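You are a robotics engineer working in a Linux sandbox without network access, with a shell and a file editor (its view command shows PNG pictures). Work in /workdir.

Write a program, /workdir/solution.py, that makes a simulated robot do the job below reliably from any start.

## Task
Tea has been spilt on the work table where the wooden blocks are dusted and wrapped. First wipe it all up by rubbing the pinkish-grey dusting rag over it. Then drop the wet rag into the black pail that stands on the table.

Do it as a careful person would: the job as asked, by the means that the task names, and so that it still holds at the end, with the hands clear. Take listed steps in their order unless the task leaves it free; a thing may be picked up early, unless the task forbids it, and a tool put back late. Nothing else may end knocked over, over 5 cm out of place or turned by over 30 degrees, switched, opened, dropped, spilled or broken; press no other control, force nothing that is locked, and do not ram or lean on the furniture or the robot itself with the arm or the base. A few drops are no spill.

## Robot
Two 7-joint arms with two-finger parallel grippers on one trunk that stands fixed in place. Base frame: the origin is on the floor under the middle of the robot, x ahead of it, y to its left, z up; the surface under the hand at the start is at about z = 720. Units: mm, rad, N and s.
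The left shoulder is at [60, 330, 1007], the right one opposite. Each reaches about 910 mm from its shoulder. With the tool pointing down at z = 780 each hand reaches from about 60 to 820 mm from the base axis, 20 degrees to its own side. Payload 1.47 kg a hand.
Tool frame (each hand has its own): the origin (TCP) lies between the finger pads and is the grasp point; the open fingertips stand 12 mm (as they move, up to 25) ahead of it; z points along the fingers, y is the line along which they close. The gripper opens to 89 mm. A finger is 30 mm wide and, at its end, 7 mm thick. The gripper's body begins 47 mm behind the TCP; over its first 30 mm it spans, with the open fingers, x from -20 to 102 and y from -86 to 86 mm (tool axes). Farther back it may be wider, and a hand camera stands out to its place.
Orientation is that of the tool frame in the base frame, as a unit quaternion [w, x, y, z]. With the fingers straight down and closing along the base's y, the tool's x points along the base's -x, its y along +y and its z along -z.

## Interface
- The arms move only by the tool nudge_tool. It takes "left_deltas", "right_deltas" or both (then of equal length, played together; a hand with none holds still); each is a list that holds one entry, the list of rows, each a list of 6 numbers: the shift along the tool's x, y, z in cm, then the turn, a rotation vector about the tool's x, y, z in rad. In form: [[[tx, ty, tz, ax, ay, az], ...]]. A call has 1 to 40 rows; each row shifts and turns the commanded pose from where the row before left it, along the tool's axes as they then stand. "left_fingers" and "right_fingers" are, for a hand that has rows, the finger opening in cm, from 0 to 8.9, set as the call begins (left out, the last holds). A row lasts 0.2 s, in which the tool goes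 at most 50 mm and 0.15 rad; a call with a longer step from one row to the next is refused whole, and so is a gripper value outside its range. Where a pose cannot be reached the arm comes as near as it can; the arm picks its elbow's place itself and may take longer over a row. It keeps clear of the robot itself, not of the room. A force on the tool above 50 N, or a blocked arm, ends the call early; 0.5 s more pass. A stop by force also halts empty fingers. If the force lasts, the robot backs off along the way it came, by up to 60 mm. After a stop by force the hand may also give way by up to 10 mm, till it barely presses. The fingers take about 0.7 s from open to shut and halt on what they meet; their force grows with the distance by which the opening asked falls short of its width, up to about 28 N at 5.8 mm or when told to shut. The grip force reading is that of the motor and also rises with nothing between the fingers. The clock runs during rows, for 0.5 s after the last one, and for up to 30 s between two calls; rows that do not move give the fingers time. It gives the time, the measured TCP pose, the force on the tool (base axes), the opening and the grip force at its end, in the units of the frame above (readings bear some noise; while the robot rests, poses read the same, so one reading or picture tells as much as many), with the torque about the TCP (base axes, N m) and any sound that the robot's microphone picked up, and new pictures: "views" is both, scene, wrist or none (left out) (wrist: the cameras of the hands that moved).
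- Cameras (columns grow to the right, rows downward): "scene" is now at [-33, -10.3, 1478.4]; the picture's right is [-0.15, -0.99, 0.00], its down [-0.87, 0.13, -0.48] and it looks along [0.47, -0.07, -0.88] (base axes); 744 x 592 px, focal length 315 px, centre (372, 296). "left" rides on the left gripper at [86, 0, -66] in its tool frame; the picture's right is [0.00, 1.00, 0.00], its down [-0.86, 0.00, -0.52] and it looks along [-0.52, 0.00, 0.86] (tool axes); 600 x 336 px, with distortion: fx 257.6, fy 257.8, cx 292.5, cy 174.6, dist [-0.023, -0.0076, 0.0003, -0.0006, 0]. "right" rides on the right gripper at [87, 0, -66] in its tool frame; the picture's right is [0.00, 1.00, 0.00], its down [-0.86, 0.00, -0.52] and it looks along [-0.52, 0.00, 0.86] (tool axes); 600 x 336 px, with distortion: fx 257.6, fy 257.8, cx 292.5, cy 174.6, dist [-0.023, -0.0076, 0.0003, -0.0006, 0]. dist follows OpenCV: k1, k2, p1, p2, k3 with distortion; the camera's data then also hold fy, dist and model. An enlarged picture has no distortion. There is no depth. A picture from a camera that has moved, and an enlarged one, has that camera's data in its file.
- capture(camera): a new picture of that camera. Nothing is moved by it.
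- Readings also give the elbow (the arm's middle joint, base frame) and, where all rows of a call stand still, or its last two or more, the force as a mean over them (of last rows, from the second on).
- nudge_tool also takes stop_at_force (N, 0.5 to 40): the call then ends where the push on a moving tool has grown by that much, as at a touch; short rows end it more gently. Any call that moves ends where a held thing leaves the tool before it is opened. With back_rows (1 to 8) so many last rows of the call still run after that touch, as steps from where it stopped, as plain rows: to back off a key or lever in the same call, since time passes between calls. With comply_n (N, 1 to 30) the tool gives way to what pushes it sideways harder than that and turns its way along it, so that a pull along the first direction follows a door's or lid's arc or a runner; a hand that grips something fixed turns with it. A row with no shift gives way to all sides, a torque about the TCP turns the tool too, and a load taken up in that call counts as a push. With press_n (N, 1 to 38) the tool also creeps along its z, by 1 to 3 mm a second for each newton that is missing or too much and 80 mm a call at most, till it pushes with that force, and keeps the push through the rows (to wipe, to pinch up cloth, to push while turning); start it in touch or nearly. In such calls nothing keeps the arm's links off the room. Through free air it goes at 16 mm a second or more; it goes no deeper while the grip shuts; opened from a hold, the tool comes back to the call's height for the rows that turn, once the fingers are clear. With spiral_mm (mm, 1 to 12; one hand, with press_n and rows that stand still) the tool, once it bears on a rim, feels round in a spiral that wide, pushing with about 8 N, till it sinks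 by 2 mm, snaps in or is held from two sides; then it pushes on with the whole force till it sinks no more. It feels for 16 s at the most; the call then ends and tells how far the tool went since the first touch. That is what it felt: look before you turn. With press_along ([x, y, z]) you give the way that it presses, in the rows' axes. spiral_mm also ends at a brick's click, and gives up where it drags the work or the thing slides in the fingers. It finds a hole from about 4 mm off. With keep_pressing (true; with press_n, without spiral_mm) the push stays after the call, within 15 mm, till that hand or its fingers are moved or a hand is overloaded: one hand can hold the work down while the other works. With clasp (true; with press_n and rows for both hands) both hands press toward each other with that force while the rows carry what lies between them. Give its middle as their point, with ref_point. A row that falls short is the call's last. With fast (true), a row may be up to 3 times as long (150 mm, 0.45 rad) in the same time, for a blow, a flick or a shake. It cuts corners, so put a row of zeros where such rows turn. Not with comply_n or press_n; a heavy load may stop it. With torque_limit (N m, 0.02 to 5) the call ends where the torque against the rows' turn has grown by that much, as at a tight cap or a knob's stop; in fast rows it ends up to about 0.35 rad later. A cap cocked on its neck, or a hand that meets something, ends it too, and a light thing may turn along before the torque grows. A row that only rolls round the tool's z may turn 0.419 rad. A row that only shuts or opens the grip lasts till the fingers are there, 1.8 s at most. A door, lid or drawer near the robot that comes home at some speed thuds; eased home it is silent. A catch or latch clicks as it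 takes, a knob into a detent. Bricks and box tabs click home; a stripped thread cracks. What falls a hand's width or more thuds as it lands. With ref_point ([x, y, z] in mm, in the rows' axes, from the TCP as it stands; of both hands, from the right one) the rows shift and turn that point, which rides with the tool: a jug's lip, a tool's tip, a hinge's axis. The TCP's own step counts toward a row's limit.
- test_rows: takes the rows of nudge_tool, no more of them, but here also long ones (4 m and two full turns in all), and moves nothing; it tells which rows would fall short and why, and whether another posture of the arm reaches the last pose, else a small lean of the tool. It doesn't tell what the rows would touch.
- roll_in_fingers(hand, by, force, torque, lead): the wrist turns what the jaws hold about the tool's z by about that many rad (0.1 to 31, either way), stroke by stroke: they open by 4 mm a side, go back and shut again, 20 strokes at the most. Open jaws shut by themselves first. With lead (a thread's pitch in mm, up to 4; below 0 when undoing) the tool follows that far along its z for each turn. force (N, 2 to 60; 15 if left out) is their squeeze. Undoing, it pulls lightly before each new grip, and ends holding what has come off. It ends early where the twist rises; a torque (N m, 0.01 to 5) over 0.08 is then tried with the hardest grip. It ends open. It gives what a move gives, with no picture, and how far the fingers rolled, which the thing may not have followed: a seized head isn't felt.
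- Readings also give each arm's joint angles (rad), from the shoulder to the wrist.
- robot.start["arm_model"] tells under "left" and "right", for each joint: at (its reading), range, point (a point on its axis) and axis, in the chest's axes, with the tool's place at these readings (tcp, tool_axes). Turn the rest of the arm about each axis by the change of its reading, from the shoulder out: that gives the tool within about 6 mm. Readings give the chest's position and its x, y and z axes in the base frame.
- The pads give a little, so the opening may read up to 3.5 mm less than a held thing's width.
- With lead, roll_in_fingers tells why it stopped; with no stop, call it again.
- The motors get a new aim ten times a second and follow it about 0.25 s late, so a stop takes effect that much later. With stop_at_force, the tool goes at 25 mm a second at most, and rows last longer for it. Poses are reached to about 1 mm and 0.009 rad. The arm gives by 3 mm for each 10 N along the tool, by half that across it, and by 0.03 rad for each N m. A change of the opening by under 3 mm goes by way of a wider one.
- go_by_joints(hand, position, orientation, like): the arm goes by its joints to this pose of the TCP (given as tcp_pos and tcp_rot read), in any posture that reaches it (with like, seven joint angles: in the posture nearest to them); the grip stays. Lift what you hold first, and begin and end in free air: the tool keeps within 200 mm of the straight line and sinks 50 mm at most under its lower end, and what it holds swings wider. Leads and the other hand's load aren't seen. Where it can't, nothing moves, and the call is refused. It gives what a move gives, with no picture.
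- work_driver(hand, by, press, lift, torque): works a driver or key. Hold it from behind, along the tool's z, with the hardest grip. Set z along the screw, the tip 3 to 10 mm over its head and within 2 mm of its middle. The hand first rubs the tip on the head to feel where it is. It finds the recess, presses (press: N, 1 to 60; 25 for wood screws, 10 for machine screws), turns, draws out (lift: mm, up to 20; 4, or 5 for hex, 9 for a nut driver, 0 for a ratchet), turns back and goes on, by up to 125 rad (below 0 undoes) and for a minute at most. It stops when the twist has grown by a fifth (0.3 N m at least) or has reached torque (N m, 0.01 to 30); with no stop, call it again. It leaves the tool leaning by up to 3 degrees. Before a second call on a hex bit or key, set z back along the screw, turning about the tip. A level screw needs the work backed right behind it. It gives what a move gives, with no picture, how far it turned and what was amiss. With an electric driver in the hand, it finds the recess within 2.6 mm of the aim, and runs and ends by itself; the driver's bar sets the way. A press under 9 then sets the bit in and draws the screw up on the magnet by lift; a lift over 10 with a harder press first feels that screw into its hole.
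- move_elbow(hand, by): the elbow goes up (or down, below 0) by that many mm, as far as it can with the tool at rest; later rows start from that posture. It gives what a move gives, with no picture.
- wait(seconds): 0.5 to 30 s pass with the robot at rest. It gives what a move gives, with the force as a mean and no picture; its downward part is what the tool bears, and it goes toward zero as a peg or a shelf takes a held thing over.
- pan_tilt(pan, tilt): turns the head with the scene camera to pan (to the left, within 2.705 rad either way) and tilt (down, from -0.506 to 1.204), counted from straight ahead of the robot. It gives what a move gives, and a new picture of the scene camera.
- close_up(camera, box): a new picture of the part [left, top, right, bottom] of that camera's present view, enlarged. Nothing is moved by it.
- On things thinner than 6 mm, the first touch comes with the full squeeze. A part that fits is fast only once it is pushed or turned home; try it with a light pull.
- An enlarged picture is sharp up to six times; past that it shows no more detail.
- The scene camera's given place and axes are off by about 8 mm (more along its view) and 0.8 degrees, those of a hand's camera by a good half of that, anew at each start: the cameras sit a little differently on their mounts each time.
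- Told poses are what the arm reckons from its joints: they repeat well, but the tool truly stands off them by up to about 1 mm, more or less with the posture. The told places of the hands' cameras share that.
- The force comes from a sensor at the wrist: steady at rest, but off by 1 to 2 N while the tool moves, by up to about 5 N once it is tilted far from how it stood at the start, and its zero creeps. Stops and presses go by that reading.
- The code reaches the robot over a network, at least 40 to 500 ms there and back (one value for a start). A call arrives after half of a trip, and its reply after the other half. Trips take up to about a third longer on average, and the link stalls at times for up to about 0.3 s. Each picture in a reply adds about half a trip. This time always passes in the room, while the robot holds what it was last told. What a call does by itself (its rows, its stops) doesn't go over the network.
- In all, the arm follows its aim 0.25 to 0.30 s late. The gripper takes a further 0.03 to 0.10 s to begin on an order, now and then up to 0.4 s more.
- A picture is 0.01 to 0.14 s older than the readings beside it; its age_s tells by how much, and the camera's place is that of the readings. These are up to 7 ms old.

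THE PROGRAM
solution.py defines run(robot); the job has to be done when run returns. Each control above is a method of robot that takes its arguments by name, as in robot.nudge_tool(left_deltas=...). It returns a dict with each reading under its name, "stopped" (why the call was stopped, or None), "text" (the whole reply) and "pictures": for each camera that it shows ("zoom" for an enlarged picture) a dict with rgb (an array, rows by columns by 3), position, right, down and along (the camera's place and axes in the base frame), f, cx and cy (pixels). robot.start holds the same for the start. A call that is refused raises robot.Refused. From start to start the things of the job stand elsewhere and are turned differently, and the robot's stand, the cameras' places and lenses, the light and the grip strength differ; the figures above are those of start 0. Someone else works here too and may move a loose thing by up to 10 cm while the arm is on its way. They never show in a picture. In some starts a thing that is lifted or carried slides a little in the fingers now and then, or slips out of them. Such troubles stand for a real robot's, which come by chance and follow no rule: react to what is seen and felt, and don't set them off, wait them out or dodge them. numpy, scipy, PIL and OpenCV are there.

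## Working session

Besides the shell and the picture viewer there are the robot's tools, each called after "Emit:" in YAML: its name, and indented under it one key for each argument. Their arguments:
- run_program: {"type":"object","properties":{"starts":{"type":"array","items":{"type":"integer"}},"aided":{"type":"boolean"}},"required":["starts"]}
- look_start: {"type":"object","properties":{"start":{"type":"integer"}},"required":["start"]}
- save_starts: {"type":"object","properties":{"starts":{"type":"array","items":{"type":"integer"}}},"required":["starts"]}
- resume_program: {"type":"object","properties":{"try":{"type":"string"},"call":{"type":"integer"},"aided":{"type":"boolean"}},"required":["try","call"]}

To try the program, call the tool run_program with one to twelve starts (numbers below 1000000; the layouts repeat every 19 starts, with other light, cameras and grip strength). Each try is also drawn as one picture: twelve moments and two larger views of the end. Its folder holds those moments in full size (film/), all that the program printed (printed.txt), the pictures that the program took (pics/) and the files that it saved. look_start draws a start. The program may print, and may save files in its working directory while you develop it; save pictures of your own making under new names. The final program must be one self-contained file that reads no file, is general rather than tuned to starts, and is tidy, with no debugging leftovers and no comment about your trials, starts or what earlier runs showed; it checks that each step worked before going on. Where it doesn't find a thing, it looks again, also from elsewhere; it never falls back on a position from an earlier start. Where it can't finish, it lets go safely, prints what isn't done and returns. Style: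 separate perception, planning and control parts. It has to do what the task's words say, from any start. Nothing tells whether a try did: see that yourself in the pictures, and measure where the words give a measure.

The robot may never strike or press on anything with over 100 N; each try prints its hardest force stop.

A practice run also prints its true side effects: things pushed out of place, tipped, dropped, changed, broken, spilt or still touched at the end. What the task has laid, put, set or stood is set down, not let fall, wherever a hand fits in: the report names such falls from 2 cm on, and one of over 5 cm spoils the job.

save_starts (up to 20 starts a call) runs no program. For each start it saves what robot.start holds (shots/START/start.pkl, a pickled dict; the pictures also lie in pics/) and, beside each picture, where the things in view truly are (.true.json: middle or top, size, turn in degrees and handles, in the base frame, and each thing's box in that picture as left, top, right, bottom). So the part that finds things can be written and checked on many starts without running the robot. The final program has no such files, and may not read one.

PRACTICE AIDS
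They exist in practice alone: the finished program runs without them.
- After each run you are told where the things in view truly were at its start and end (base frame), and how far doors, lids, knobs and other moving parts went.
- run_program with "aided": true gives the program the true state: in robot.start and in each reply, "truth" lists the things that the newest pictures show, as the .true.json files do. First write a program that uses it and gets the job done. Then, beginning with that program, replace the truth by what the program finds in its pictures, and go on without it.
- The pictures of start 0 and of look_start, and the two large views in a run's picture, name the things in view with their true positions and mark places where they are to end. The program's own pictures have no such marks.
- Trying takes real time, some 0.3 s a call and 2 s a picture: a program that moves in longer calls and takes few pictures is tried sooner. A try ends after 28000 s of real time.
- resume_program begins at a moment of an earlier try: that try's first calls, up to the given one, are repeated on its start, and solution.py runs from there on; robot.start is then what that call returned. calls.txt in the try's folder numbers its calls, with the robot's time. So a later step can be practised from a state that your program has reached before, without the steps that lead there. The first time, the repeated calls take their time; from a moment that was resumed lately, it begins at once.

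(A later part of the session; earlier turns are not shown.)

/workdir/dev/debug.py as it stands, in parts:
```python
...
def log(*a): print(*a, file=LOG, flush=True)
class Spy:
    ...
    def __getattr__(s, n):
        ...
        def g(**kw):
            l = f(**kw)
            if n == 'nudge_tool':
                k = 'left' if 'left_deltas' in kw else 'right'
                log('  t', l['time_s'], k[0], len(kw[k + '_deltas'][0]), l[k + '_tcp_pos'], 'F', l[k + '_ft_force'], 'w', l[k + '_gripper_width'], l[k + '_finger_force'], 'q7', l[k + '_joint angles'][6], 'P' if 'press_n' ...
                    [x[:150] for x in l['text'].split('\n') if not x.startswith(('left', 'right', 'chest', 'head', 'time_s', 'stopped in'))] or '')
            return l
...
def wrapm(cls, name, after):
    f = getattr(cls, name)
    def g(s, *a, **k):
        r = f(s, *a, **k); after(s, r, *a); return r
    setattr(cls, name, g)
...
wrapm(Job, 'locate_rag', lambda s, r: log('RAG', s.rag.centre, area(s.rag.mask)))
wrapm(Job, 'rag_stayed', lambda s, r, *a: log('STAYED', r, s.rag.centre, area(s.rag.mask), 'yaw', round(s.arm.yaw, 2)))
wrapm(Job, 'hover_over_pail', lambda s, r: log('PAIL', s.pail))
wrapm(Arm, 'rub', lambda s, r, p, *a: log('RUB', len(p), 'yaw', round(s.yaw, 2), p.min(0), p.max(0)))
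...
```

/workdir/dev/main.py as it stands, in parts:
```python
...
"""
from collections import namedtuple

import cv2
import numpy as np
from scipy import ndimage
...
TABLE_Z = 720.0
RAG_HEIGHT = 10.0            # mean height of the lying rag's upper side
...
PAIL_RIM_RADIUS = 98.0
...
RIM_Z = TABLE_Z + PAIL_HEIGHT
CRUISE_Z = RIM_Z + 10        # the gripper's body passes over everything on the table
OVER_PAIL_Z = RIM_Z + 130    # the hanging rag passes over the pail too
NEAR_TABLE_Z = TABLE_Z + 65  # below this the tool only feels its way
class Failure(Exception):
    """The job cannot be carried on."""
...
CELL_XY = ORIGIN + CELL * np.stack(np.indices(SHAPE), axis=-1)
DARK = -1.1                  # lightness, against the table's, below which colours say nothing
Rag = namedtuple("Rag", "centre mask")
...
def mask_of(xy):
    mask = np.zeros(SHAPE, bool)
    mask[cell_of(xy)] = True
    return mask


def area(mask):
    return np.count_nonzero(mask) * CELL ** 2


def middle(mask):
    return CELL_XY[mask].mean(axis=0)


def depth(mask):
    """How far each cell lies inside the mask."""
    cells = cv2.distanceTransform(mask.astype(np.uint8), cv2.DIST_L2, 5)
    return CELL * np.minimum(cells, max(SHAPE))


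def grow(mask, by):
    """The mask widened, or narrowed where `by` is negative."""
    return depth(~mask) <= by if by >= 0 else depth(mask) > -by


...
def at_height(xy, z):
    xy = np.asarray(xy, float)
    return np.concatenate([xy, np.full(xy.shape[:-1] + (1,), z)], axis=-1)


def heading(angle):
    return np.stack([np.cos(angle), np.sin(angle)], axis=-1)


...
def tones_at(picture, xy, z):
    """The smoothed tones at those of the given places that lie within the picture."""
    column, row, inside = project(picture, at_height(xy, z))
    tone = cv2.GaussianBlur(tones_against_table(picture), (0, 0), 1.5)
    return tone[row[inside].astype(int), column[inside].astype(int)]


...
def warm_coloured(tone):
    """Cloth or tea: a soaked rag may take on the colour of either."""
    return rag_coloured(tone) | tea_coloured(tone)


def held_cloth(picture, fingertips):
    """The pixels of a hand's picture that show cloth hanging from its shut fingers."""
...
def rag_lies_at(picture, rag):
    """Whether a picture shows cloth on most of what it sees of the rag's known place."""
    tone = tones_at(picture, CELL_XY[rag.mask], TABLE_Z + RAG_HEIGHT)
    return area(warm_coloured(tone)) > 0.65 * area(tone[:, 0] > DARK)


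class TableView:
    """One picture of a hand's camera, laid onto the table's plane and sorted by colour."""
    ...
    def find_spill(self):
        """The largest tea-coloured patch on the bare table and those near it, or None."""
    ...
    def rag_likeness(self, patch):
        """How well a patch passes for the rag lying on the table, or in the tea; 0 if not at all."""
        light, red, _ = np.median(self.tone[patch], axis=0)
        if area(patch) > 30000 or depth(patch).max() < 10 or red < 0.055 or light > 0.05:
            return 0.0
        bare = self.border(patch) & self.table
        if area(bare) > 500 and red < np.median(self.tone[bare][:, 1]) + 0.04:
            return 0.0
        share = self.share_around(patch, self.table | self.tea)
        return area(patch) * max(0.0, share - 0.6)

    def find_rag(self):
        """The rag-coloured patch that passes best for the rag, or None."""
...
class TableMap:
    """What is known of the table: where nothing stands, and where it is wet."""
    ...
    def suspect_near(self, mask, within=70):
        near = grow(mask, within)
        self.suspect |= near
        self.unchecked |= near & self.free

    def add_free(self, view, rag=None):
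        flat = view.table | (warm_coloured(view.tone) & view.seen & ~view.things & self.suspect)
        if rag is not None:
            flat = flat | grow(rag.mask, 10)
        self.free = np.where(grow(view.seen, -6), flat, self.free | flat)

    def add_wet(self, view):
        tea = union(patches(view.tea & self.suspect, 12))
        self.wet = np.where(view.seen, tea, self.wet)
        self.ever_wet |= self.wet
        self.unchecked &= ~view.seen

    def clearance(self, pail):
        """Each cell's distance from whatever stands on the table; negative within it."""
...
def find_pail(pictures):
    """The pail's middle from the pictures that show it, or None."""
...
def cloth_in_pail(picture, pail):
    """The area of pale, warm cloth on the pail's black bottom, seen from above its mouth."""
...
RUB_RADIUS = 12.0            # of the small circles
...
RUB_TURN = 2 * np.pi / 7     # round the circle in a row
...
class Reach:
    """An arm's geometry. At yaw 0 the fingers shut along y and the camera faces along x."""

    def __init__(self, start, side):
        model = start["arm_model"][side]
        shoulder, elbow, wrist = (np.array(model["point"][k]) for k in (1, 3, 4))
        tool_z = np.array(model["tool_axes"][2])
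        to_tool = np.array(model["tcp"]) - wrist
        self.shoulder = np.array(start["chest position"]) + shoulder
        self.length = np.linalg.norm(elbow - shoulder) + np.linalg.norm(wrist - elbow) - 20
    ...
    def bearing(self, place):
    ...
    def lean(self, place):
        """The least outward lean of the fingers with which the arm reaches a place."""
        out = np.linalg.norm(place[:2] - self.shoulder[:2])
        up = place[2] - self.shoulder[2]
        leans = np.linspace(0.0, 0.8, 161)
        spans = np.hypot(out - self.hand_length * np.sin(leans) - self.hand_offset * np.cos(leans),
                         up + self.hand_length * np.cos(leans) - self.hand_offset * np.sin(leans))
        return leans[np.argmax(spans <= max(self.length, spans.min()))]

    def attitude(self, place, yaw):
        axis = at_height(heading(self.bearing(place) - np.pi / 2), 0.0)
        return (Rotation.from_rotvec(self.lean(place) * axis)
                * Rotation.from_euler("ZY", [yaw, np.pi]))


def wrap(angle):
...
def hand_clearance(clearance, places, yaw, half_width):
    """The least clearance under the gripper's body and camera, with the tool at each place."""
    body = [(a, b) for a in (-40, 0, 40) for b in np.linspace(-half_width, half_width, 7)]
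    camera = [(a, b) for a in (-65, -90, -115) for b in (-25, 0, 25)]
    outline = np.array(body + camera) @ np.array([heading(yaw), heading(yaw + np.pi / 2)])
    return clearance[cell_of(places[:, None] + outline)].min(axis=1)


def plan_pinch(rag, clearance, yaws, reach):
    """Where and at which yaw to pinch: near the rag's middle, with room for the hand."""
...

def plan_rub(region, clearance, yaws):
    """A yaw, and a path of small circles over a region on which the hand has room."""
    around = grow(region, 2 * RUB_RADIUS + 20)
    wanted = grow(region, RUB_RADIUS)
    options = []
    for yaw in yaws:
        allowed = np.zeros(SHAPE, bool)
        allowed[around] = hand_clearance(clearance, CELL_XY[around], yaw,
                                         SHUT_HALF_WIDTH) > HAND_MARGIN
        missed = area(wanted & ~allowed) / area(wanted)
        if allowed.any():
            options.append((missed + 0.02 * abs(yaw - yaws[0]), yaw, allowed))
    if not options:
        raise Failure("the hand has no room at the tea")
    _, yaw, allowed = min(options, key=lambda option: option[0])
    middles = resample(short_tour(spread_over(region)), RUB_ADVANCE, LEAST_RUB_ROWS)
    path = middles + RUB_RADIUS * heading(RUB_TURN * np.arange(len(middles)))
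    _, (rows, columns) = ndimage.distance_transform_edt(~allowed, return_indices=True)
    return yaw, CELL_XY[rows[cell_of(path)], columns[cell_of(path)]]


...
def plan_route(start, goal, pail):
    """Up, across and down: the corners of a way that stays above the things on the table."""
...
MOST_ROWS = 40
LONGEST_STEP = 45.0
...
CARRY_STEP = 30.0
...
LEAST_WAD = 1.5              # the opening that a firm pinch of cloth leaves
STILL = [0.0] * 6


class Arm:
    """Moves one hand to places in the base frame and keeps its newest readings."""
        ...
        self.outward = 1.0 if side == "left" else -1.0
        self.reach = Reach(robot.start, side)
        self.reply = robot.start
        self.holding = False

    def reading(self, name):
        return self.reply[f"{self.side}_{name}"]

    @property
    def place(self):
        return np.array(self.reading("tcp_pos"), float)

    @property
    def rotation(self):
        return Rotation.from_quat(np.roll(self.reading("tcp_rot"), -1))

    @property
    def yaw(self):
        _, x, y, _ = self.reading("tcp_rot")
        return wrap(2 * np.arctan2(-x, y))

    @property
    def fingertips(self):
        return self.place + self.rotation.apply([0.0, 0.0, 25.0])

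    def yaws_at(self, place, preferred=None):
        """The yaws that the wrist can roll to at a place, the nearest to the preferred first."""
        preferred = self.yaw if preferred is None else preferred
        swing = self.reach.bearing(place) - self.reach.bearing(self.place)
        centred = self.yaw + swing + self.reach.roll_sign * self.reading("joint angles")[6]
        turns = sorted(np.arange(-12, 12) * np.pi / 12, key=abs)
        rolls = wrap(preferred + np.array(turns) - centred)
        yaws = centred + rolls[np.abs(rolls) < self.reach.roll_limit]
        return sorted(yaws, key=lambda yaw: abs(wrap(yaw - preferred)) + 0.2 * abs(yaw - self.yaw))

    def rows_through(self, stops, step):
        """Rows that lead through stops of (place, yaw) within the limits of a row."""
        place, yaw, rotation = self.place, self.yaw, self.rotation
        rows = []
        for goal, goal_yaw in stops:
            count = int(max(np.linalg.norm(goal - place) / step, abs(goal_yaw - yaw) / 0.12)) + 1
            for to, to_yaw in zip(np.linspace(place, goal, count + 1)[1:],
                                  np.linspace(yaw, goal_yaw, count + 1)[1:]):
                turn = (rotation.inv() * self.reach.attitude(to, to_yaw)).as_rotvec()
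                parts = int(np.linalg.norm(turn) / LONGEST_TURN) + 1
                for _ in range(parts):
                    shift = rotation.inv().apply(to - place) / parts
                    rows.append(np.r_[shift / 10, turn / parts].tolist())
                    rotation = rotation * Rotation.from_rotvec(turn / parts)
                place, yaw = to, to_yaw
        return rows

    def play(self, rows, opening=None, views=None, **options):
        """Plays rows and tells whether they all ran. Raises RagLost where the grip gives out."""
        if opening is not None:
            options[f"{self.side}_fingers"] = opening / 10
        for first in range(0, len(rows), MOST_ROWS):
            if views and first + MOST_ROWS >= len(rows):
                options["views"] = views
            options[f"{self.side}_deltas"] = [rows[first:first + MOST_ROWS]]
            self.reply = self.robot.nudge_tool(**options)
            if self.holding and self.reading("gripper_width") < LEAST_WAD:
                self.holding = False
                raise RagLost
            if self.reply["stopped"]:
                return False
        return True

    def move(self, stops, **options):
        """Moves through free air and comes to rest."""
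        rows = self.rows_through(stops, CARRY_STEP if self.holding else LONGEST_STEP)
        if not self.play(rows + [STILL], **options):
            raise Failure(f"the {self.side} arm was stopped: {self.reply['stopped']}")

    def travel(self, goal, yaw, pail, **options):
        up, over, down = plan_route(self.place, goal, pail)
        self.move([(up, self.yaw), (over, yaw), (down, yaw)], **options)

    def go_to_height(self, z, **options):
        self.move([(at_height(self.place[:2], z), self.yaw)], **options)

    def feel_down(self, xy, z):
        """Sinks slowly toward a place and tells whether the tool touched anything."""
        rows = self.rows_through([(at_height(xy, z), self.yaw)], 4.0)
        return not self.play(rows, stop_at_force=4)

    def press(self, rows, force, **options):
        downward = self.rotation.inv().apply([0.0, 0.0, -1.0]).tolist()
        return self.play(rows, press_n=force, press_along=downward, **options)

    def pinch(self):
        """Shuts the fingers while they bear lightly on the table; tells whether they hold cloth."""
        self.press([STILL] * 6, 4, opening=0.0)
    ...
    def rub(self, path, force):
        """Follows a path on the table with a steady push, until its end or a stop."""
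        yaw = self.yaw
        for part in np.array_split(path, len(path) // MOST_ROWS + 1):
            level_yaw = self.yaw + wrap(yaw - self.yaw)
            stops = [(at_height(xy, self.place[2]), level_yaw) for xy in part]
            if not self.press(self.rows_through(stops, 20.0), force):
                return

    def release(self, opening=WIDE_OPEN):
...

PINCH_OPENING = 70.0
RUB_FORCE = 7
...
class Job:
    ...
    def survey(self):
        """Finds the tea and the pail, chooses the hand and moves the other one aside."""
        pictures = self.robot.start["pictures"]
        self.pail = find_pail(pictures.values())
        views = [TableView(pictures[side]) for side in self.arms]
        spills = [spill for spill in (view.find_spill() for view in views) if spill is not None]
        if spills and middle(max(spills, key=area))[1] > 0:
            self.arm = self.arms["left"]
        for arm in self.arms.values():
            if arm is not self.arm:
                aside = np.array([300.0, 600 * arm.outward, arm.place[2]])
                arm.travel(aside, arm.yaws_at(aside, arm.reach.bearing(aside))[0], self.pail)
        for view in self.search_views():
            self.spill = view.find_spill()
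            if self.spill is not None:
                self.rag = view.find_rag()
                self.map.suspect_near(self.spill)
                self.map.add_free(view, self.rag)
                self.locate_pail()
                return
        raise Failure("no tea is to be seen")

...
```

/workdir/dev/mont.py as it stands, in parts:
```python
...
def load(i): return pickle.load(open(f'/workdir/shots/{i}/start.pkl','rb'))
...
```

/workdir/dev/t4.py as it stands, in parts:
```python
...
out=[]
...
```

View /workdir/dev/o.png

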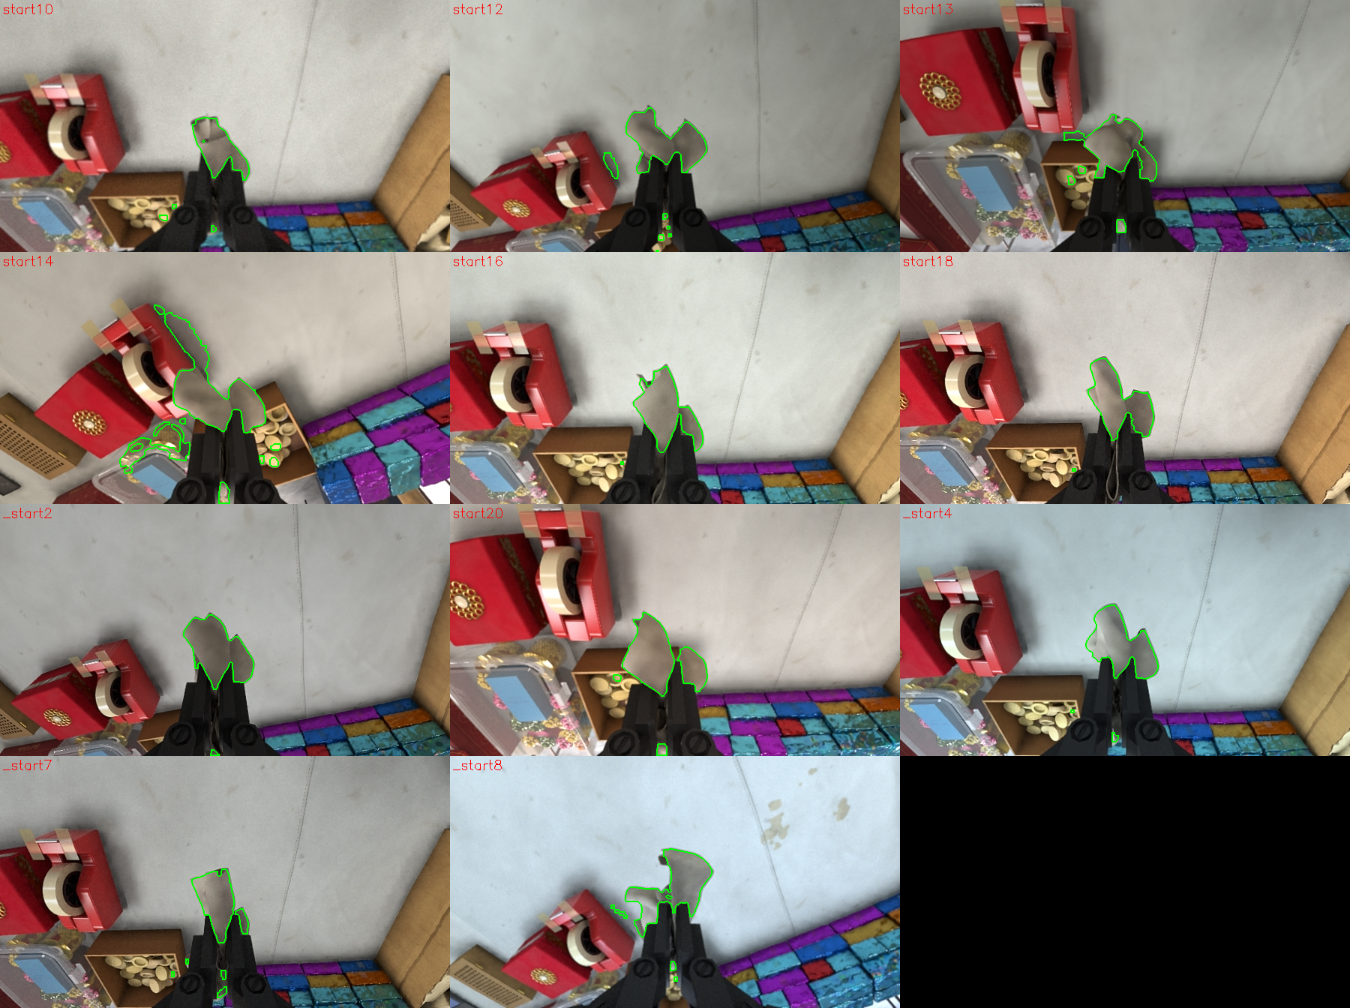

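```bash
cd /workdir/dev && python - <<'EOF'
s=open('main.py').read()
def rep(a,b,n=1):
    global s
    assert s.count(a)==n,(s.count(a),a)
    s=s.replace(a,b)
def between(a,b,new):
    global s
    i=s.index(a);j=s.index(b,i) if b else len(s);s=s[:i]+new+s[j:]
rep('> 0.65 * area(tone[:, 0] > DARK)','> 0.6 * area(tone[:, 0] > DARK)')
rep('''"""An arm's geometry. At yaw 0 the fingers shut along y and the camera faces along x."""''',
    '''"""An arm's geometry. At yaw 0 the fingers shut along y and the camera rides ahead of them."""''')
rep('Rotation.from_euler("ZY", [yaw, np.pi])','Rotation.from_euler("ZX", [yaw, np.pi])')
rep('for a in (-65, -90, -115)','for a in (65, 90, 115)')
rep('''def plan_rub(region, clearance, yaws):
    """A yaw, and a path of small circles over a region on which the hand has room."""''',
'''def plan_rub(region, clearance, yaws, sense):
    """A yaw, and a path of small circles of the given sense over a region, with room for the hand."""''')
rep('heading(RUB_TURN * np.arange(len(middles)))','heading(sense * RUB_TURN * np.arange(len(middles)))')
rep('''STILL = [0.0] * 6
''','''STILL = [0.0] * 6
ELBOW_UP = [0.0, 0.3, 0.0, 1.8, 0.0, 1.5, 0.0]   # joint angles with the wrist's roll in mid-range
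''')
between('''    @property
    def yaw(self):''','''    def rows_through''','''    @property
    def yaw(self):
        """The tool's yaw, counted through full turns as the wrist has rolled."""
        _, x, y, _ = self.reading("tcp_rot")
        rough = self.reach.bearing(self.place) - self.roll
        return rough + wrap(2 * np.arctan2(y, x) - rough)

    @property
    def roll(self):
        return self.reach.roll_sign * self.reading("joint angles")[6]

    @property
    def fingertips(self):
        return self.place + self.rotation.apply([0.0, 0.0, 25.0])

    def yaws_at(self, place, preferred=None):
        """The yaws that the wrist can roll to at a place, the nearest to the preferred first."""
        preferred = self.yaw if preferred is None else preferred
        centred = self.yaw + self.roll + self.reach.bearing(place) - self.reach.bearing(self.place)
        rolls = wrap(preferred + np.arange(-12, 12) * np.pi / 12 - centred)
        yaws = centred + rolls[np.abs(rolls) < self.reach.roll_limit]
        return sorted(yaws, key=lambda yaw: abs(wrap(yaw - preferred)) + 0.2 * abs(yaw - self.yaw))

''')
between('''    def play(self''','''    def go_to_height''','''    def play(self, rows, opening=None, views=None, **options):
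        """Plays rows and tells whether they all ran. Raises RagLost where the grip gives out."""
        if opening is not None:
            options[f"{self.side}_fingers"] = opening / 10
        for first in range(0, len(rows), MOST_ROWS):
            if views and first + MOST_ROWS >= len(rows):
                options["views"] = views
            options[f"{self.side}_deltas"] = [rows[first:first + MOST_ROWS]]
            self.reply = self.robot.nudge_tool(**options)
            if self.holding and self.reading("gripper_width") < LEAST_WAD:
                raise RagLost
            if self.reply["stopped"]:
                return False
        return True

    def move(self, stops, **options):
        """Moves through free air and comes to rest."""
        rows = self.rows_through(stops, CARRY_STEP if self.holding else LONGEST_STEP)
        if self.play(rows + [STILL], **options):
            return
        why = self.reply["stopped"]
        if self.holding and "force" not in why and "blocked" not in why:
            raise RagLost
        raise Failure(f"the {self.side} arm was stopped: {why}")

    def travel(self, goal, yaw, pail, **options):
        self.keep_elbow_up()
        up, over, down = plan_route(self.place, goal, pail)
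        self.move([(up, self.yaw), (over, yaw), (down, yaw)], **options)

    def is_at(self, xy, tolerance):
        return np.linalg.norm(self.place[:2] - xy) < tolerance

    def park(self):
        """Moves the hand to its own side, high above the table and out of the other's way."""
        aside = np.array([300.0, 600 * self.outward, max(self.place[2], OVER_PAIL_Z + 80)])
        yaw = self.yaw + self.reach.bearing(aside) - self.reach.bearing(self.place)
        self.move([(at_height(self.place[:2], aside[2]), self.yaw), (aside, yaw)])

    def unfold(self):
        """Takes up the posture that reaches farthest to all sides: elbow up, camera ahead."""
        ready = at_height(self.reach.shoulder[:2] + [500.0, 0.0], OVER_PAIL_Z + 30)
        orientation = np.roll(self.reach.attitude(ready, 0.0).as_quat(), 1)
        try:
            self.reply = self.robot.go_by_joints(hand=self.side, position=ready.tolist(),
                                                 orientation=orientation.tolist(), like=ELBOW_UP)
        except self.robot.Refused:
            self.travel(ready, 0.0, None)

    def keep_elbow_up(self):
        """Lifts the elbow where it has crept out to the side."""
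        across = heading(self.reach.bearing(self.place) + np.pi / 2)
        if abs((self.reading("elbow") - self.reach.shoulder)[:2] @ across) > 100:
            with suppress(self.robot.Refused):
                self.reply = self.robot.move_elbow(hand=self.side, by=100)

''')
rep('from collections import namedtuple\n','from collections import namedtuple\nfrom contextlib import suppress\nfrom itertools import chain\n')
rep('''            level_yaw = self.yaw + wrap(yaw - self.yaw)
            stops = [(at_height(xy, self.place[2]), level_yaw) for xy in part]''','''            stops = [(at_height(xy, self.place[2]), yaw) for xy in part]''')
between('PINCH_OPENING = 70.0',None,'''PINCH_OPENINGS = (52, 52, 66, 66, 80, 80)   # a wider pinch gathers more cloth
RUB_FORCE = 7
SOAKING_INSETS = (38, 28, 18)    # the first passes stay within the puddle so as not to spread it
SOAKING_ROWS = 140
MOST_PASSES = 18
MOST_PICKS = 8
SEARCH_PLACES = ((700, 300), (650, 50), (600, 520), (480, 0))    # ahead, and to the arm's side
INSPECTION_OFFSETS = ((50, 200), (10, 240), (110, 170))


class Job:
    def __init__(self, robot):
        self.robot = robot
        self.arms = {side: Arm(robot, side) for side in ("right", "left")}
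        self.arm = self.arms["right"]
        self.map = TableMap()
        self.spill = self.rag = self.pail = None
        self.passes = 0
        self.polished = self.table_dry = self.rag_in_pail = False

    def do(self):
        self.survey()
        for _ in range(MOST_PICKS):
            try:
                self.pick_rag()
                self.wipe()
                self.lower_into_pail()
                self.arm.release()
            except RagLost:
                print("The rag slipped in the fingers.")
                self.lay_down_rag()
            self.check_pail()
            if self.rag_in_pail:
                return
        raise Failure("the rag cannot be kept in the fingers")

    # Finding things

    def survey(self):
        """Finds the tea and the pail, chooses the hand and moves the other one aside."""
        pictures = self.robot.start["pictures"]
        self.update_pail(pictures)
        views = [TableView(pictures[side]) for side in self.arms]
        spills = [spill for spill in (view.find_spill() for view in views) if spill is not None]
        if spills and middle(max(spills, key=area))[1] > 0:
            self.arm = self.arms["left"]
            views.reverse()
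        for arm in self.arms.values():
            if arm is not self.arm:
                arm.park()
        self.arm.unfold()
        for view in chain(views, self.search_views()):
            self.spill = view.find_spill()
            if self.spill is not None:
                self.rag = view.find_rag()
                self.map.suspect_near(self.spill)
                self.map.add_free(view, self.rag)
                self.locate_pail()
                return
        raise Failure("no tea is to be seen")

    def search_views(self):
        """Views of the table from high places all around."""
        for x, y in SEARCH_PLACES:
            yield self.look_from(np.array([x, y * self.arm.outward, OVER_PAIL_Z + 60]))

    def look_from(self, place, views="wrist"):
        arm = self.arm
        arm.travel(place, arm.yaws_at(place, 0.0)[0], self.pail, views=views)
        picture = arm.picture()
        return TableView(picture, held_cloth(picture, arm.fingertips) if arm.holding else None)

    def update_pail(self, pictures):
        """Takes the pail's place from new pictures, and tells whether they show it."""
        pail = find_pail(pictures.values())
        if pail is not None:
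            self.pail = pail
        return pail is not None

    def locate_pail(self):
        """Looks for the pail with the head, and then with the hand from several places."""
        if self.update_pail(self.robot.capture(camera="scene")["pictures"]):
            return
        for pan in (0.6, -0.6, 0.0):
            if self.update_pail(self.robot.pan_tilt(pan=pan, tilt=1.0)["pictures"]):
                return
        for _ in self.search_views():
            if self.update_pail(self.arm.reply["pictures"]):
                return
        raise Failure("the pail is not to be seen")

    def locate_rag(self):
        """Looks at the rag from close above, searching for it where it is not at its last place."""
        search = self.search_views()
        for _ in range(2 * len(SEARCH_PLACES)):
            if self.rag is None:
                self.rag = next(filter(None, (view.find_rag() for view in search)), None)
            if self.rag is None:
                break
            expected = self.rag.centre
            view = self.look_from(at_height(expected + [50.0, 0.0], CRUISE_Z))
            self.rag = view.find_rag()
            self.map.add_free(view, self.rag)
            if self.rag is not None and np.linalg.norm(self.rag.centre - expected) < 60:
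                return
        raise Failure("the rag is not to be seen")

    # Picking the rag up

    def pick_rag(self):
        for opening in PINCH_OPENINGS:
            self.locate_rag()
            if self.passes:
                self.map.suspect_near(self.rag.mask, 30)
            if self.touch_rag(opening) and self.arm.pinch():
                return
            self.arm.go_to_height(max(self.arm.place[2], NEAR_TABLE_Z - 20))
            self.arm.release(opening)
        raise Failure("the rag cannot be pinched")

    def touch_rag(self, opening):
        """Sets the open fingers on the rag; tells whether it still lies where it was seen."""
        arm = self.arm
        xy, yaw, room = plan_pinch(self.rag, self.map.clearance(self.pail),
                                   arm.yaws_at(self.rag.centre), arm.reach)
        above = NEAR_TABLE_Z + 25 if room > 0 else CRUISE_Z - 50
        arm.travel(at_height(xy, above), yaw, self.pail, opening=opening, views="wrist")
        return (arm.is_at(xy, 15) and rag_lies_at(arm.picture(), self.rag)
                and arm.feel_down(xy, TABLE_Z - 10) and arm.place[2] < NEAR_TABLE_Z
                and rag_lies_at(arm.picture(), self.rag))

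    def lay_down_rag(self):
        """Opens the hand; cloth that still hangs from it is first lowered onto the table."""
        arm = self.arm
        arm.holding = False
        xy = arm.place[:2]
        hanging = np.count_nonzero(held_cloth(arm.picture(), arm.fingertips)) > 1000
        if hanging and not arm.is_at(self.pail, 35) and arm.place[2] > NEAR_TABLE_Z:
            xy, yaw, _ = plan_pinch(self.rag, self.map.clearance(self.pail),
                                    arm.yaws_at(self.rag.centre), arm.reach)
            arm.travel(at_height(xy, CRUISE_Z - 50), yaw, self.pail)
            arm.feel_down(xy, NEAR_TABLE_Z - 25)
        arm.release(PINCH_OPENINGS[0])
        self.rag = Rag(xy, grow(mask_of(xy), 20))

    # Wiping

    def wipe(self):
        """Rubs and looks in turn until the table is dry, with one last pass over all of it."""
        while True:
            self.inspect()
            if not self.table_dry and self.passes < len(SOAKING_INSETS):
                inner = depth(self.spill)
                self.rub_over(inner >= min(SOAKING_INSETS[self.passes], inner.max()), SOAKING_ROWS)
            elif not self.table_dry and self.passes < MOST_PASSES:
                self.rub_over(self.map.wet)
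            elif not self.polished:
                self.rub_over(self.spill | grow(self.map.ever_wet, -RUB_RADIUS))
                self.polished = True
            else:
                return

    def inspect(self):
        """Looks past the held rag at every place that may be wet."""
        self.map.unchecked |= self.map.wet | self.spill
        for ahead, aside in INSPECTION_OFFSETS:
            xy = middle(self.map.unchecked) + [ahead, aside * self.arm.outward]
            view = self.look_from(at_height(xy, CRUISE_Z + 20), views="both")
            self.update_pail(self.arm.reply["pictures"])
            self.map.add_free(view)
            self.map.add_wet(view)
            if area(self.map.unchecked) < 400:
                break
        self.table_dry = not self.map.wet.any()

    def rub_over(self, region, least_rows=0):
        arm = self.arm
        yaw, path = plan_rub(region, self.map.clearance(self.pail), arm.yaws_at(middle(region)),
                             sense=(-1) ** self.passes)
        while len(path) < least_rows:
            path = np.concatenate([path, path[::-1]])[:least_rows]
        arm.travel(at_height(path[0], NEAR_TABLE_Z), yaw, self.pail)
        self.map.suspect_near(mask_of(path))
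        if not arm.feel_down(path[0], TABLE_Z - 10):
            raise Failure("the table is not felt under the rag")
        self.passes += 1
        arm.rub(path, RUB_FORCE)

    # Dropping the rag

    def hover_over_pail(self):
        """Goes above the pail, again and again until new pictures show it right below."""
        arm = self.arm
        for _ in range(4):
            above = at_height(self.pail, OVER_PAIL_Z)
            yaw = arm.yaws_at(above, arm.reach.bearing(above))[0]
            arm.travel(above, yaw, self.pail, views="both")
            if not self.update_pail(arm.reply["pictures"]):
                self.locate_pail()
            if arm.is_at(self.pail, 25):
                return
        raise Failure("the hand does not get above the pail")

    def lower_into_pail(self):
        """Sinks the fingers into the pail's mouth, with the gripper's body above the rim."""
        arm = self.arm
        for _ in range(3):
            self.hover_over_pail()
            low = RIM_Z - 20 + 115 * np.sin(arm.reach.lean(at_height(self.pail, RIM_Z)))
            arm.move([(at_height(self.pail, low + 65), arm.yaw)])
            touched = arm.feel_down(self.pail, low)
            self.update_pail(self.robot.capture(camera="scene")["pictures"])
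            if not touched and arm.is_at(self.pail, 35):
                return
        raise Failure("the hand does not get into the pail's mouth")

    def check_pail(self):
        """Looks into the pail if the rag left the hand near it."""
        if self.arm.is_at(self.pail, PAIL_RIM_RADIUS + 120):
            self.rag = None
            self.hover_over_pail()
            self.rag_in_pail = cloth_in_pail(self.arm.picture(), self.pail) > 800

    # Ending

    def withdraw(self):
        """Leaves the hand open, empty and high above the table."""
        if self.arm.holding:
            self.lay_down_rag()
        self.arm.park()

    def report(self):
        undone = [text for done, text in ((self.table_dry, "the tea is not all wiped up"),
                                          (self.rag_in_pail, "the rag is not in the pail"))
                  if not done]
        if undone:
            return f"Not done: {' and '.join(undone)}."
        return "Done: the tea is wiped up and the rag is in the pail."


def run(robot):
    job = Job(robot)
    for step in (job.do, job.withdraw):
        try:
            step()
        except (Failure, robot.Refused) as reason:
            print(f"Stopped: {reason}.")
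    print(job.report())
''')
rep('''                self.map.suspect_near(self.spill)
''','''                self.map.wet = self.spill
                self.map.suspect_near(self.spill)
''')
open('main.py','w').write(s)

s=open('debug.py').read()
rep("wrapm(Job, 'rag_stayed', lambda s, r, *a: log('STAYED', r, s.rag.centre, area(s.rag.mask), 'yaw', round(s.arm.yaw, 2)))\n",
"""_rla = rag_lies_at
def rag_lies_at(p, rag):
    tone = tones_at(p, CELL_XY[rag.mask], TABLE_Z + RAG_HEIGHT)
    r = _rla(p, rag); log('STAYED', r, area(warm_coloured(tone)), area(tone[:, 0] > DARK)); return r
""")
rep("'q7', l[k + '_joint angles'][6],","'q7', l[k + '_joint angles'][6], 'el', l[k + '_elbow'],")
rep("""            return l
        return g""","""            elif n != 'capture': log('  CALL', n, l['time_s'], l['stopped'], l['right_elbow'])
            return l
        return g""")
open('debug.py','w').write(s)
EOF
python -m pyflakes main.py 2>/dev/null; awk 'length>100{print FILENAME": "FNR}' main.py
python - <<'EOF'
import sys;sys.path.insert(0,'/workdir/dev')
from main import *
from mont import load
class R: pass
for i in (0,1,4,8,20,25):
    r=R();r.start=load(i)
    for side in ('left','right'):
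        a=Arm(r,side);print(i,side,a.place,round(a.yaw,2),round(a.roll,2),round(a.reach.bearing(a.place),2),round((a.rotation.inv()*a.reach.attitude(a.place,a.yaw)).magnitude(),3),r.start['arm_model'][side]['range'][6])
for p in ([700,-300,1130],[650,-50,1130],[600,-520,1130],[480,0,1130],[774,-344,950],[874,-344,950],[824,-344,740],[443,216,1070]): print(p,a.reach.lean(np.array(p,float)))
EOF
```

```text
main.py: 229
main.py: 418
0 left [ 389.6   36.8 1183.1] -3.14 2.42 -0.73 0.0 [-3.05433, 3.05433]
0 right [ 288.1 -264.9 1249.9] 3.14 -2.43 0.28 0.002 [-3.05433, 3.05433]
1 left [ 385.4   70.4 1215.8] -3.14 2.47 -0.67 0.0 [-3.05433, 3.05433]
1 right [ 327.1 -330.  1216.2] -3.14 2.61 0.0 0.0 [-3.05433, 3.05433]
4 left [ 458.1   62.  1191.2] -3.15 2.52 -0.59 0.002 [-3.05433, 3.05433]
4 right [ 313.4 -234.2 1239.1] 3.14 -2.4 0.36 0.0 [-3.05433, 3.05433]
8 left [ 386.7   61.4 1213. ] -3.14 2.46 -0.69 0.0 [-3.05433, 3.05433]
8 right [ 327.  -329.9 1213. ] 3.14 -2.64 0.0 0.004 [-3.05433, 3.05433]
20 left [ 368.   134.8 1252. ] -3.14 2.49 -0.57 0.006 [-3.05433, 3.05433]
20 right [ 433.6 -330.1 1229.8] 3.14 -2.44 -0.0 0.0 [-3.05433, 3.05433]
25 left [ 319.2   21.4 1238. ] -3.14 2.3 -0.87 0.004 [-3.05433, 3.05433]
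25 right [ 290.  -263.8 1227.2] 3.14 -2.41 0.28 0.002 [-3.05433, 3.05433]
[700, -300, 1130] 0.185
[650, -50, 1130] 0.225
[600, -520, 1130] 0.0
[480, 0, 1130] 0.0
[774, -344, 950] 0.145
[874, -344, 950] 0.56
[824, -344, 740] 0.265
[443, 216, 1070] 0.15
```

```bash
cd /workdir/dev && python - <<'EOF'
s=open('main.py').read()
s=s.replace('"""How well a patch passes for the rag lying on the table, or in the tea; 0 if not at all."""','"""How well a patch passes for the rag lying on the table or in the tea; 0 for not."""')
s=s.replace('"""A yaw, and a path of small circles of the given sense over a region, with room for the hand."""','"""A yaw, and a path of small circles (sense +1 or -1) over a region, with room for the hand."""')
open('main.py','w').write(s)
EOF
awk 'length>100{print FILENAME": "FNR}' main.py; cd .. && cat dev/main.py dev/debug.py > solution.py && python -c "import solution" && rm -f log.txt
```

```text
(no output)
```

Emit:
run_program:
  starts: [8,9,13,14,19,20,21,22,23,24,25,26]

```text
start 8: the program ran to its end; ended at 247 s after 51 calls; force stops 0; side effects: none; picture: runs/009_start8/film.png
truly, at the start (base frame, mm): dusting rag middle [674.0, -294.0, 727.0], its own corners [[644.0, -341.0, 730.0], [621.0, -330.0, 722.0], [664.0, -273.0, 731.0], [651.0, -249.0, 721.0]], 32% lying open; black pail middle [332.0, 179.0, 830.0], turned 84.0 degrees
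truly, at the end (base frame, mm): dusting rag middle [322.0, 199.0, 735.0], its own corners [[343.0, 159.0, 727.0], [327.0, 140.0, 725.0], [293.0, 223.0, 750.0], [299.0, 182.0, 735.0]], 26% lying open; black pail middle [332.0, 179.0, 830.0], turned 84.0 degrees; tape strip middle [536.0, -586.0, 786.0], turned -91.0 degrees; tape strip middle [536.0, -535.0, 786.0], turned -91.0 degrees
truly, parts that move: tape roll turns from 0 (shut) to 360 (open) degrees: 0 at the start, 0 to 0 on the way, 0 at the end
Done: the tea is wiped up and the rag is in the pail.

start 9: the program ran to its end; ended at 252 s after 52 calls; force stops 0; side effects: none; picture: runs/009_start9/film.png
truly, at the start (base frame, mm): dusting rag middle [674.0, -344.0, 727.0], its own corners [[644.0, -391.0, 730.0], [621.0, -381.0, 722.0], [664.0, -323.0, 731.0], [651.0, -299.0, 721.0]], 32% lying open; black pail middle [343.0, 9.0, 830.0], turned -6.0 degrees
truly, at the end (base frame, mm): dusting rag middle [340.0, 7.0, 733.0], its own corners [[362.0, -38.0, 724.0], [302.0, -34.0, 730.0], [330.0, 6.0, 741.0], [298.0, 28.0, 729.0]], 24% lying open; black pail middle [343.0, 9.0, 830.0], turned -6.0 degrees; tape strip middle [536.0, -585.0, 786.0], turned -91.0 degrees; tape strip middle [535.0, -636.0, 786.0], turned -91.0 degrees
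truly, parts that move: tape roll turns from 0 (shut) to 360 (open) degrees: 0 at the start, 0 to 0 on the way, 0 at the end; gift box lid turns from 0 (shut) to 100 (open) degrees: -0 at the start, -0 to -0 on the way, -0 at the end; near storage box clip turns from 0 (shut) to 70 (open) degrees: 0 at the start, 0 to 0 on the way, 0 at the end
Done: the tea is wiped up and the rag is in the pail.

start 13: the program ran to its end; ended at 251 s after 51 calls; force stops 0; side effects: none; picture: runs/009_start13/film.png
truly, at the start (base frame, mm): dusting rag middle [674.0, -344.0, 727.0], its own corners [[644.0, -391.0, 730.0], [621.0, -381.0, 722.0], [664.0, -323.0, 731.0], [651.0, -299.0, 721.0]], 32% lying open; black pail middle [351.0, -112.0, 830.0], turned -129.0 degrees
truly, at the end (base frame, mm): dusting rag middle [353.0, -103.0, 732.0], its own corners [[370.0, -149.0, 734.0], [325.0, -152.0, 727.0], [340.0, -104.0, 732.0], [316.0, -90.0, 732.0]], 24% lying open; black pail middle [351.0, -112.0, 830.0], turned -129.0 degrees; tape strip middle [536.0, -585.0, 786.0], turned -91.0 degrees; tape strip middle [535.0, -636.0, 786.0], turned -91.0 degrees
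truly, parts that move: tape roll turns from 0 (shut) to 360 (open) degrees: 0 at the start, 0 to 0 on the way, 0 at the end
Done: the tea is wiped up and the rag is in the pail.

start 14: the program ran to its end; ended at 253 s after 52 calls; force stops 0; side effects: none; picture: runs/009_start14/film.png
truly, at the start (base frame, mm): dusting rag middle [724.0, -294.0, 727.0], its own corners [[694.0, -341.0, 730.0], [671.0, -331.0, 722.0], [714.0, -273.0, 731.0], [701.0, -249.0, 721.0]], 32% lying open; black pail middle [443.0, 55.0, 830.0], turned -2.0 degrees
truly, at the end (base frame, mm): dusting rag middle [428.0, 72.0, 734.0], its own corners [[412.0, 30.0, 734.0], [406.0, 21.0, 727.0], [417.0, 79.0, 750.0], [400.0, 67.0, 730.0]], 23% lying open; black pail middle [443.0, 55.0, 830.0], turned -2.0 degrees
truly, parts that move: tape roll turns from 0 (shut) to 360 (open) degrees: 0 at the start, 0 to 0 on the way, 0 at the end
Done: the tea is wiped up and the rag is in the pail.

start 19: the program ran to its end; ended at 272 s after 52 calls; force stops 0; side effects: none; picture: runs/009_start19/film.png
truly, at the start (base frame, mm): dusting rag middle [674.0, -344.0, 727.0], its own corners [[644.0, -391.0, 730.0], [621.0, -381.0, 722.0], [664.0, -323.0, 731.0], [651.0, -299.0, 721.0]], 32% lying open; black pail middle [386.0, 66.0, 830.0], turned 176.0 degrees
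truly, at the end (base frame, mm): dusting rag middle [383.0, 62.0, 732.0], its own corners [[380.0, 15.0, 728.0], [353.0, 21.0, 730.0], [373.0, 61.0, 729.0], [347.0, 72.0, 733.0]], 23% lying open; black pail middle [386.0, 66.0, 830.0], turned 176.0 degrees; tape strip middle [536.0, -585.0, 786.0], turned -91.0 degrees; tape strip middle [535.0, -636.0, 786.0], turned -91.0 degrees
truly, parts that move: tape roll turns from 0 (shut) to 360 (open) degrees: 0 at the start, 0 to 0 on the way, 0 at the end; gift box lid turns from 0 (shut) to 100 (open) degrees: -0 at the start, -0 to -0 on the way, -0 at the end; near storage box clip turns from 0 (shut) to 70 (open) degrees: 0 at the start, 0 to 0 on the way, 0 at the end
Done: the tea is wiped up and the rag is in the pail.

start 20: the program ran to its end; ended at 285 s after 53 calls; force stops 0; side effects: none; picture: runs/009_start20/film.png
truly, at the start (base frame, mm): dusting rag middle [674.0, -294.0, 727.0], its own corners [[644.0, -341.0, 730.0], [621.0, -330.0, 722.0], [664.0, -273.0, 731.0], [651.0, -249.0, 721.0]], 32% lying open; black pail middle [389.0, 216.0, 830.0], turned -7.0 degrees
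truly, at the end (base frame, mm): dusting rag middle [384.0, 220.0, 733.0], its own corners [[398.0, 161.0, 727.0], [385.0, 188.0, 726.0], [356.0, 238.0, 737.0], [346.0, 209.0, 735.0]], 22% lying open; black pail middle [389.0, 216.0, 830.0], turned -7.0 degrees; tape strip middle [536.0, -586.0, 786.0], turned -91.0 degrees; tape strip middle [536.0, -535.0, 786.0], turned -91.0 degrees
truly, parts that move: tape roll turns from 0 (shut) to 360 (open) degrees: 0 at the start, 0 to 0 on the way, 0 at the end; gift box lid turns from 0 (shut) to 100 (open) degrees: -0 at the start, -0 to -0 on the way, -0 at the end; near storage box clip turns from 0 (shut) to 70 (open) degrees: 0 at the start, 0 to 0 on the way, 0 at the end
Done: the tea is wiped up and the rag is in the pail.

start 21: the program ran to its end; ended at 269 s after 55 calls; force stops 0; side effects: none; picture: runs/009_start21/film.png
truly, at the start (base frame, mm): dusting rag middle [724.0, -294.0, 727.0], its own corners [[694.0, -341.0, 730.0], [671.0, -331.0, 722.0], [714.0, -273.0, 731.0], [701.0, -249.0, 721.0]], 32% lying open; black pail middle [423.0, 142.0, 830.0], turned 98.0 degrees
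truly, at the end (base frame, mm): dusting rag middle [417.0, 155.0, 733.0], its own corners [[424.0, 92.0, 725.0], [416.0, 108.0, 724.0], [392.0, 188.0, 729.0], [391.0, 147.0, 734.0]], 26% lying open; black pail middle [423.0, 142.0, 830.0], turned 98.0 degrees
truly, parts that move: tape roll turns from 0 (shut) to 360 (open) degrees: 0 at the start, 0 to 0 on the way, 0 at the end; gift box lid turns from 0 (shut) to 100 (open) degrees: -0 at the start, -0 to -0 on the way, -0 at the end; near storage box clip turns from 0 (shut) to 70 (open) degrees: 0 at the start, 0 to 0 on the way, 0 at the end
Done: the tea is wiped up and the rag is in the pail.

start 22: the program ran to its end; ended at 290 s after 55 calls; force stops 0; side effects: none; picture: runs/009_start22/film.png
truly, at the start (base frame, mm): dusting rag middle [674.0, -294.0, 727.0], its own corners [[644.0, -341.0, 730.0], [621.0, -331.0, 722.0], [664.0, -273.0, 731.0], [651.0, -249.0, 721.0]], 32% lying open; black pail middle [325.0, 83.0, 830.0], turned -21.0 degrees
truly, at the end (base frame, mm): dusting rag middle [348.0, 85.0, 733.0], its own corners [[377.0, 43.0, 731.0], [322.0, 29.0, 732.0], [347.0, 97.0, 745.0], [315.0, 93.0, 737.0]], 24% lying open; black pail middle [325.0, 83.0, 830.0], turned -21.0 degrees; tape strip middle [535.0, -586.0, 786.0], turned -91.0 degrees; tape strip middle [536.0, -535.0, 786.0], turned -91.0 degrees
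truly, parts that move: tape roll turns from 0 (shut) to 360 (open) degrees: 0 at the start, 0 to 0 on the way, 0 at the end; gift box lid turns from 0 (shut) to 100 (open) degrees: -0 at the start, -0 to -0 on the way, -0 at the end; near storage box clip turns from 0 (shut) to 70 (open) degrees: 0 at the start, 0 to 0 on the way, 0 at the end
Done: the tea is wiped up and the rag is in the pail.

start 23: the program ran to its end; ended at 265 s after 54 calls; force stops 0; side effects: none; picture: runs/009_start23/film.png
truly, at the start (base frame, mm): dusting rag middle [674.0, -244.0, 727.0], its own corners [[644.0, -291.0, 730.0], [621.0, -281.0, 722.0], [664.0, -223.0, 731.0], [651.0, -199.0, 721.0]], 32% lying open; black pail middle [331.0, -28.0, 830.0], turned 128.0 degrees
truly, at the end (base frame, mm): dusting rag middle [334.0, -8.0, 733.0], its own corners [[361.0, -63.0, 724.0], [326.0, -49.0, 724.0], [316.0, 5.0, 740.0], [291.0, -8.0, 724.0]], 22% lying open; black pail middle [331.0, -28.0, 830.0], turned 128.0 degrees; tape strip middle [535.0, -536.0, 786.0], turned -91.0 degrees; tape strip middle [536.0, -485.0, 786.0], turned -91.0 degrees
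truly, parts that move: tape roll turns from 0 (shut) to 360 (open) degrees: 0 at the start, 0 to 0 on the way, 0 at the end; near storage box clip turns from 0 (shut) to 70 (open) degrees: 0 at the start, 0 to 0 on the way, 0 at the end; gift box lid turns from 0 (shut) to 100 (open) degrees: -0 at the start, -0 to -0 on the way, -0 at the end
Done: the tea is wiped up and the rag is in the pail.

start 24: the program ran to its end; ended at 267 s after 52 calls; force stops 0; side effects: none; picture: runs/009_start24/film.png
truly, at the start (base frame, mm): dusting rag middle [674.0, -294.0, 727.0], its own corners [[644.0, -341.0, 730.0], [621.0, -331.0, 722.0], [664.0, -273.0, 731.0], [651.0, -249.0, 721.0]], 32% lying open; black pail middle [385.0, 135.0, 830.0], turned -91.0 degrees
truly, at the end (base frame, mm): dusting rag middle [402.0, 151.0, 731.0], its own corners [[440.0, 116.0, 724.0], [380.0, 100.0, 732.0], [391.0, 147.0, 732.0], [357.0, 162.0, 736.0]], 25% lying open; black pail middle [385.0, 135.0, 830.0], turned -91.0 degrees; tape strip middle [535.0, -586.0, 786.0], turned -91.0 degrees; tape strip middle [536.0, -535.0, 786.0], turned -91.0 degrees
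truly, parts that move: tape roll turns from 0 (shut) to 360 (open) degrees: 0 at the start, 0 to 0 on the way, 0 at the end; gift box lid turns from 0 (shut) to 100 (open) degrees: -0 at the start, -0 to -0 on the way, -0 at the end; near storage box clip turns from 0 (shut) to 70 (open) degrees: 0 at the start, 0 to 0 on the way, 0 at the end
Done: the tea is wiped up and the rag is in the pail.

start 25: the program ran to its end; ended at 267 s after 51 calls; force stops 0; side effects: none; picture: runs/009_start25/film.png
truly, at the start (base frame, mm): dusting rag middle [674.0, -344.0, 727.0], its own corners [[644.0, -391.0, 730.0], [621.0, -381.0, 722.0], [664.0, -323.0, 731.0], [651.0, -299.0, 721.0]], 32% lying open; black pail middle [330.0, 10.0, 830.0], turned 143.0 degrees
truly, at the end (base frame, mm): dusting rag middle [322.0, -1.0, 733.0], its own corners [[321.0, -44.0, 744.0], [301.0, -52.0, 734.0], [316.0, 1.0, 746.0], [287.0, -5.0, 731.0]], 24% lying open; black pail middle [330.0, 10.0, 830.0], turned 143.0 degrees; tape strip middle [536.0, -585.0, 786.0], turned -91.0 degrees; tape strip middle [535.0, -636.0, 786.0], turned -91.0 degrees
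truly, parts that move: tape roll turns from 0 (shut) to 360 (open) degrees: 0 at the start, 0 to 0 on the way, 0 at the end
Done: the tea is wiped up and the rag is in the pail.

start 26: the program ran to its end; ended at 258 s after 53 calls; force stops 0; side effects: none; picture: runs/009_start26/film.png
truly, at the start (base frame, mm): dusting rag middle [674.0, -344.0, 727.0], its own corners [[644.0, -391.0, 730.0], [621.0, -381.0, 722.0], [664.0, -323.0, 731.0], [651.0, -299.0, 721.0]], 32% lying open; black pail middle [362.0, 10.0, 830.0], turned 69.0 degrees
truly, at the end (base frame, mm): dusting rag middle [358.0, 26.0, 734.0], its own corners [[387.0, -21.0, 736.0], [374.0, 10.0, 724.0], [334.0, 17.0, 735.0], [310.0, 16.0, 728.0]], 23% lying open; black pail middle [362.0, 10.0, 830.0], turned 69.0 degrees; tape strip middle [536.0, -585.0, 786.0], turned -91.0 degrees; tape strip middle [535.0, -636.0, 786.0], turned -91.0 degrees
truly, parts that move: tape roll turns from 0 (shut) to 360 (open) degrees: 0 at the start, 0 to 0 on the way, 0 at the end; gift box lid turns from 0 (shut) to 100 (open) degrees: -0 at the start, -0 to -0 on the way, -0 at the end; near storage box clip turns from 0 (shut) to 70 (open) degrees: 0 at the start, 0 to 0 on the way, 0 at the end
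Done: the tea is wiped up and the rag is in the pail.
```

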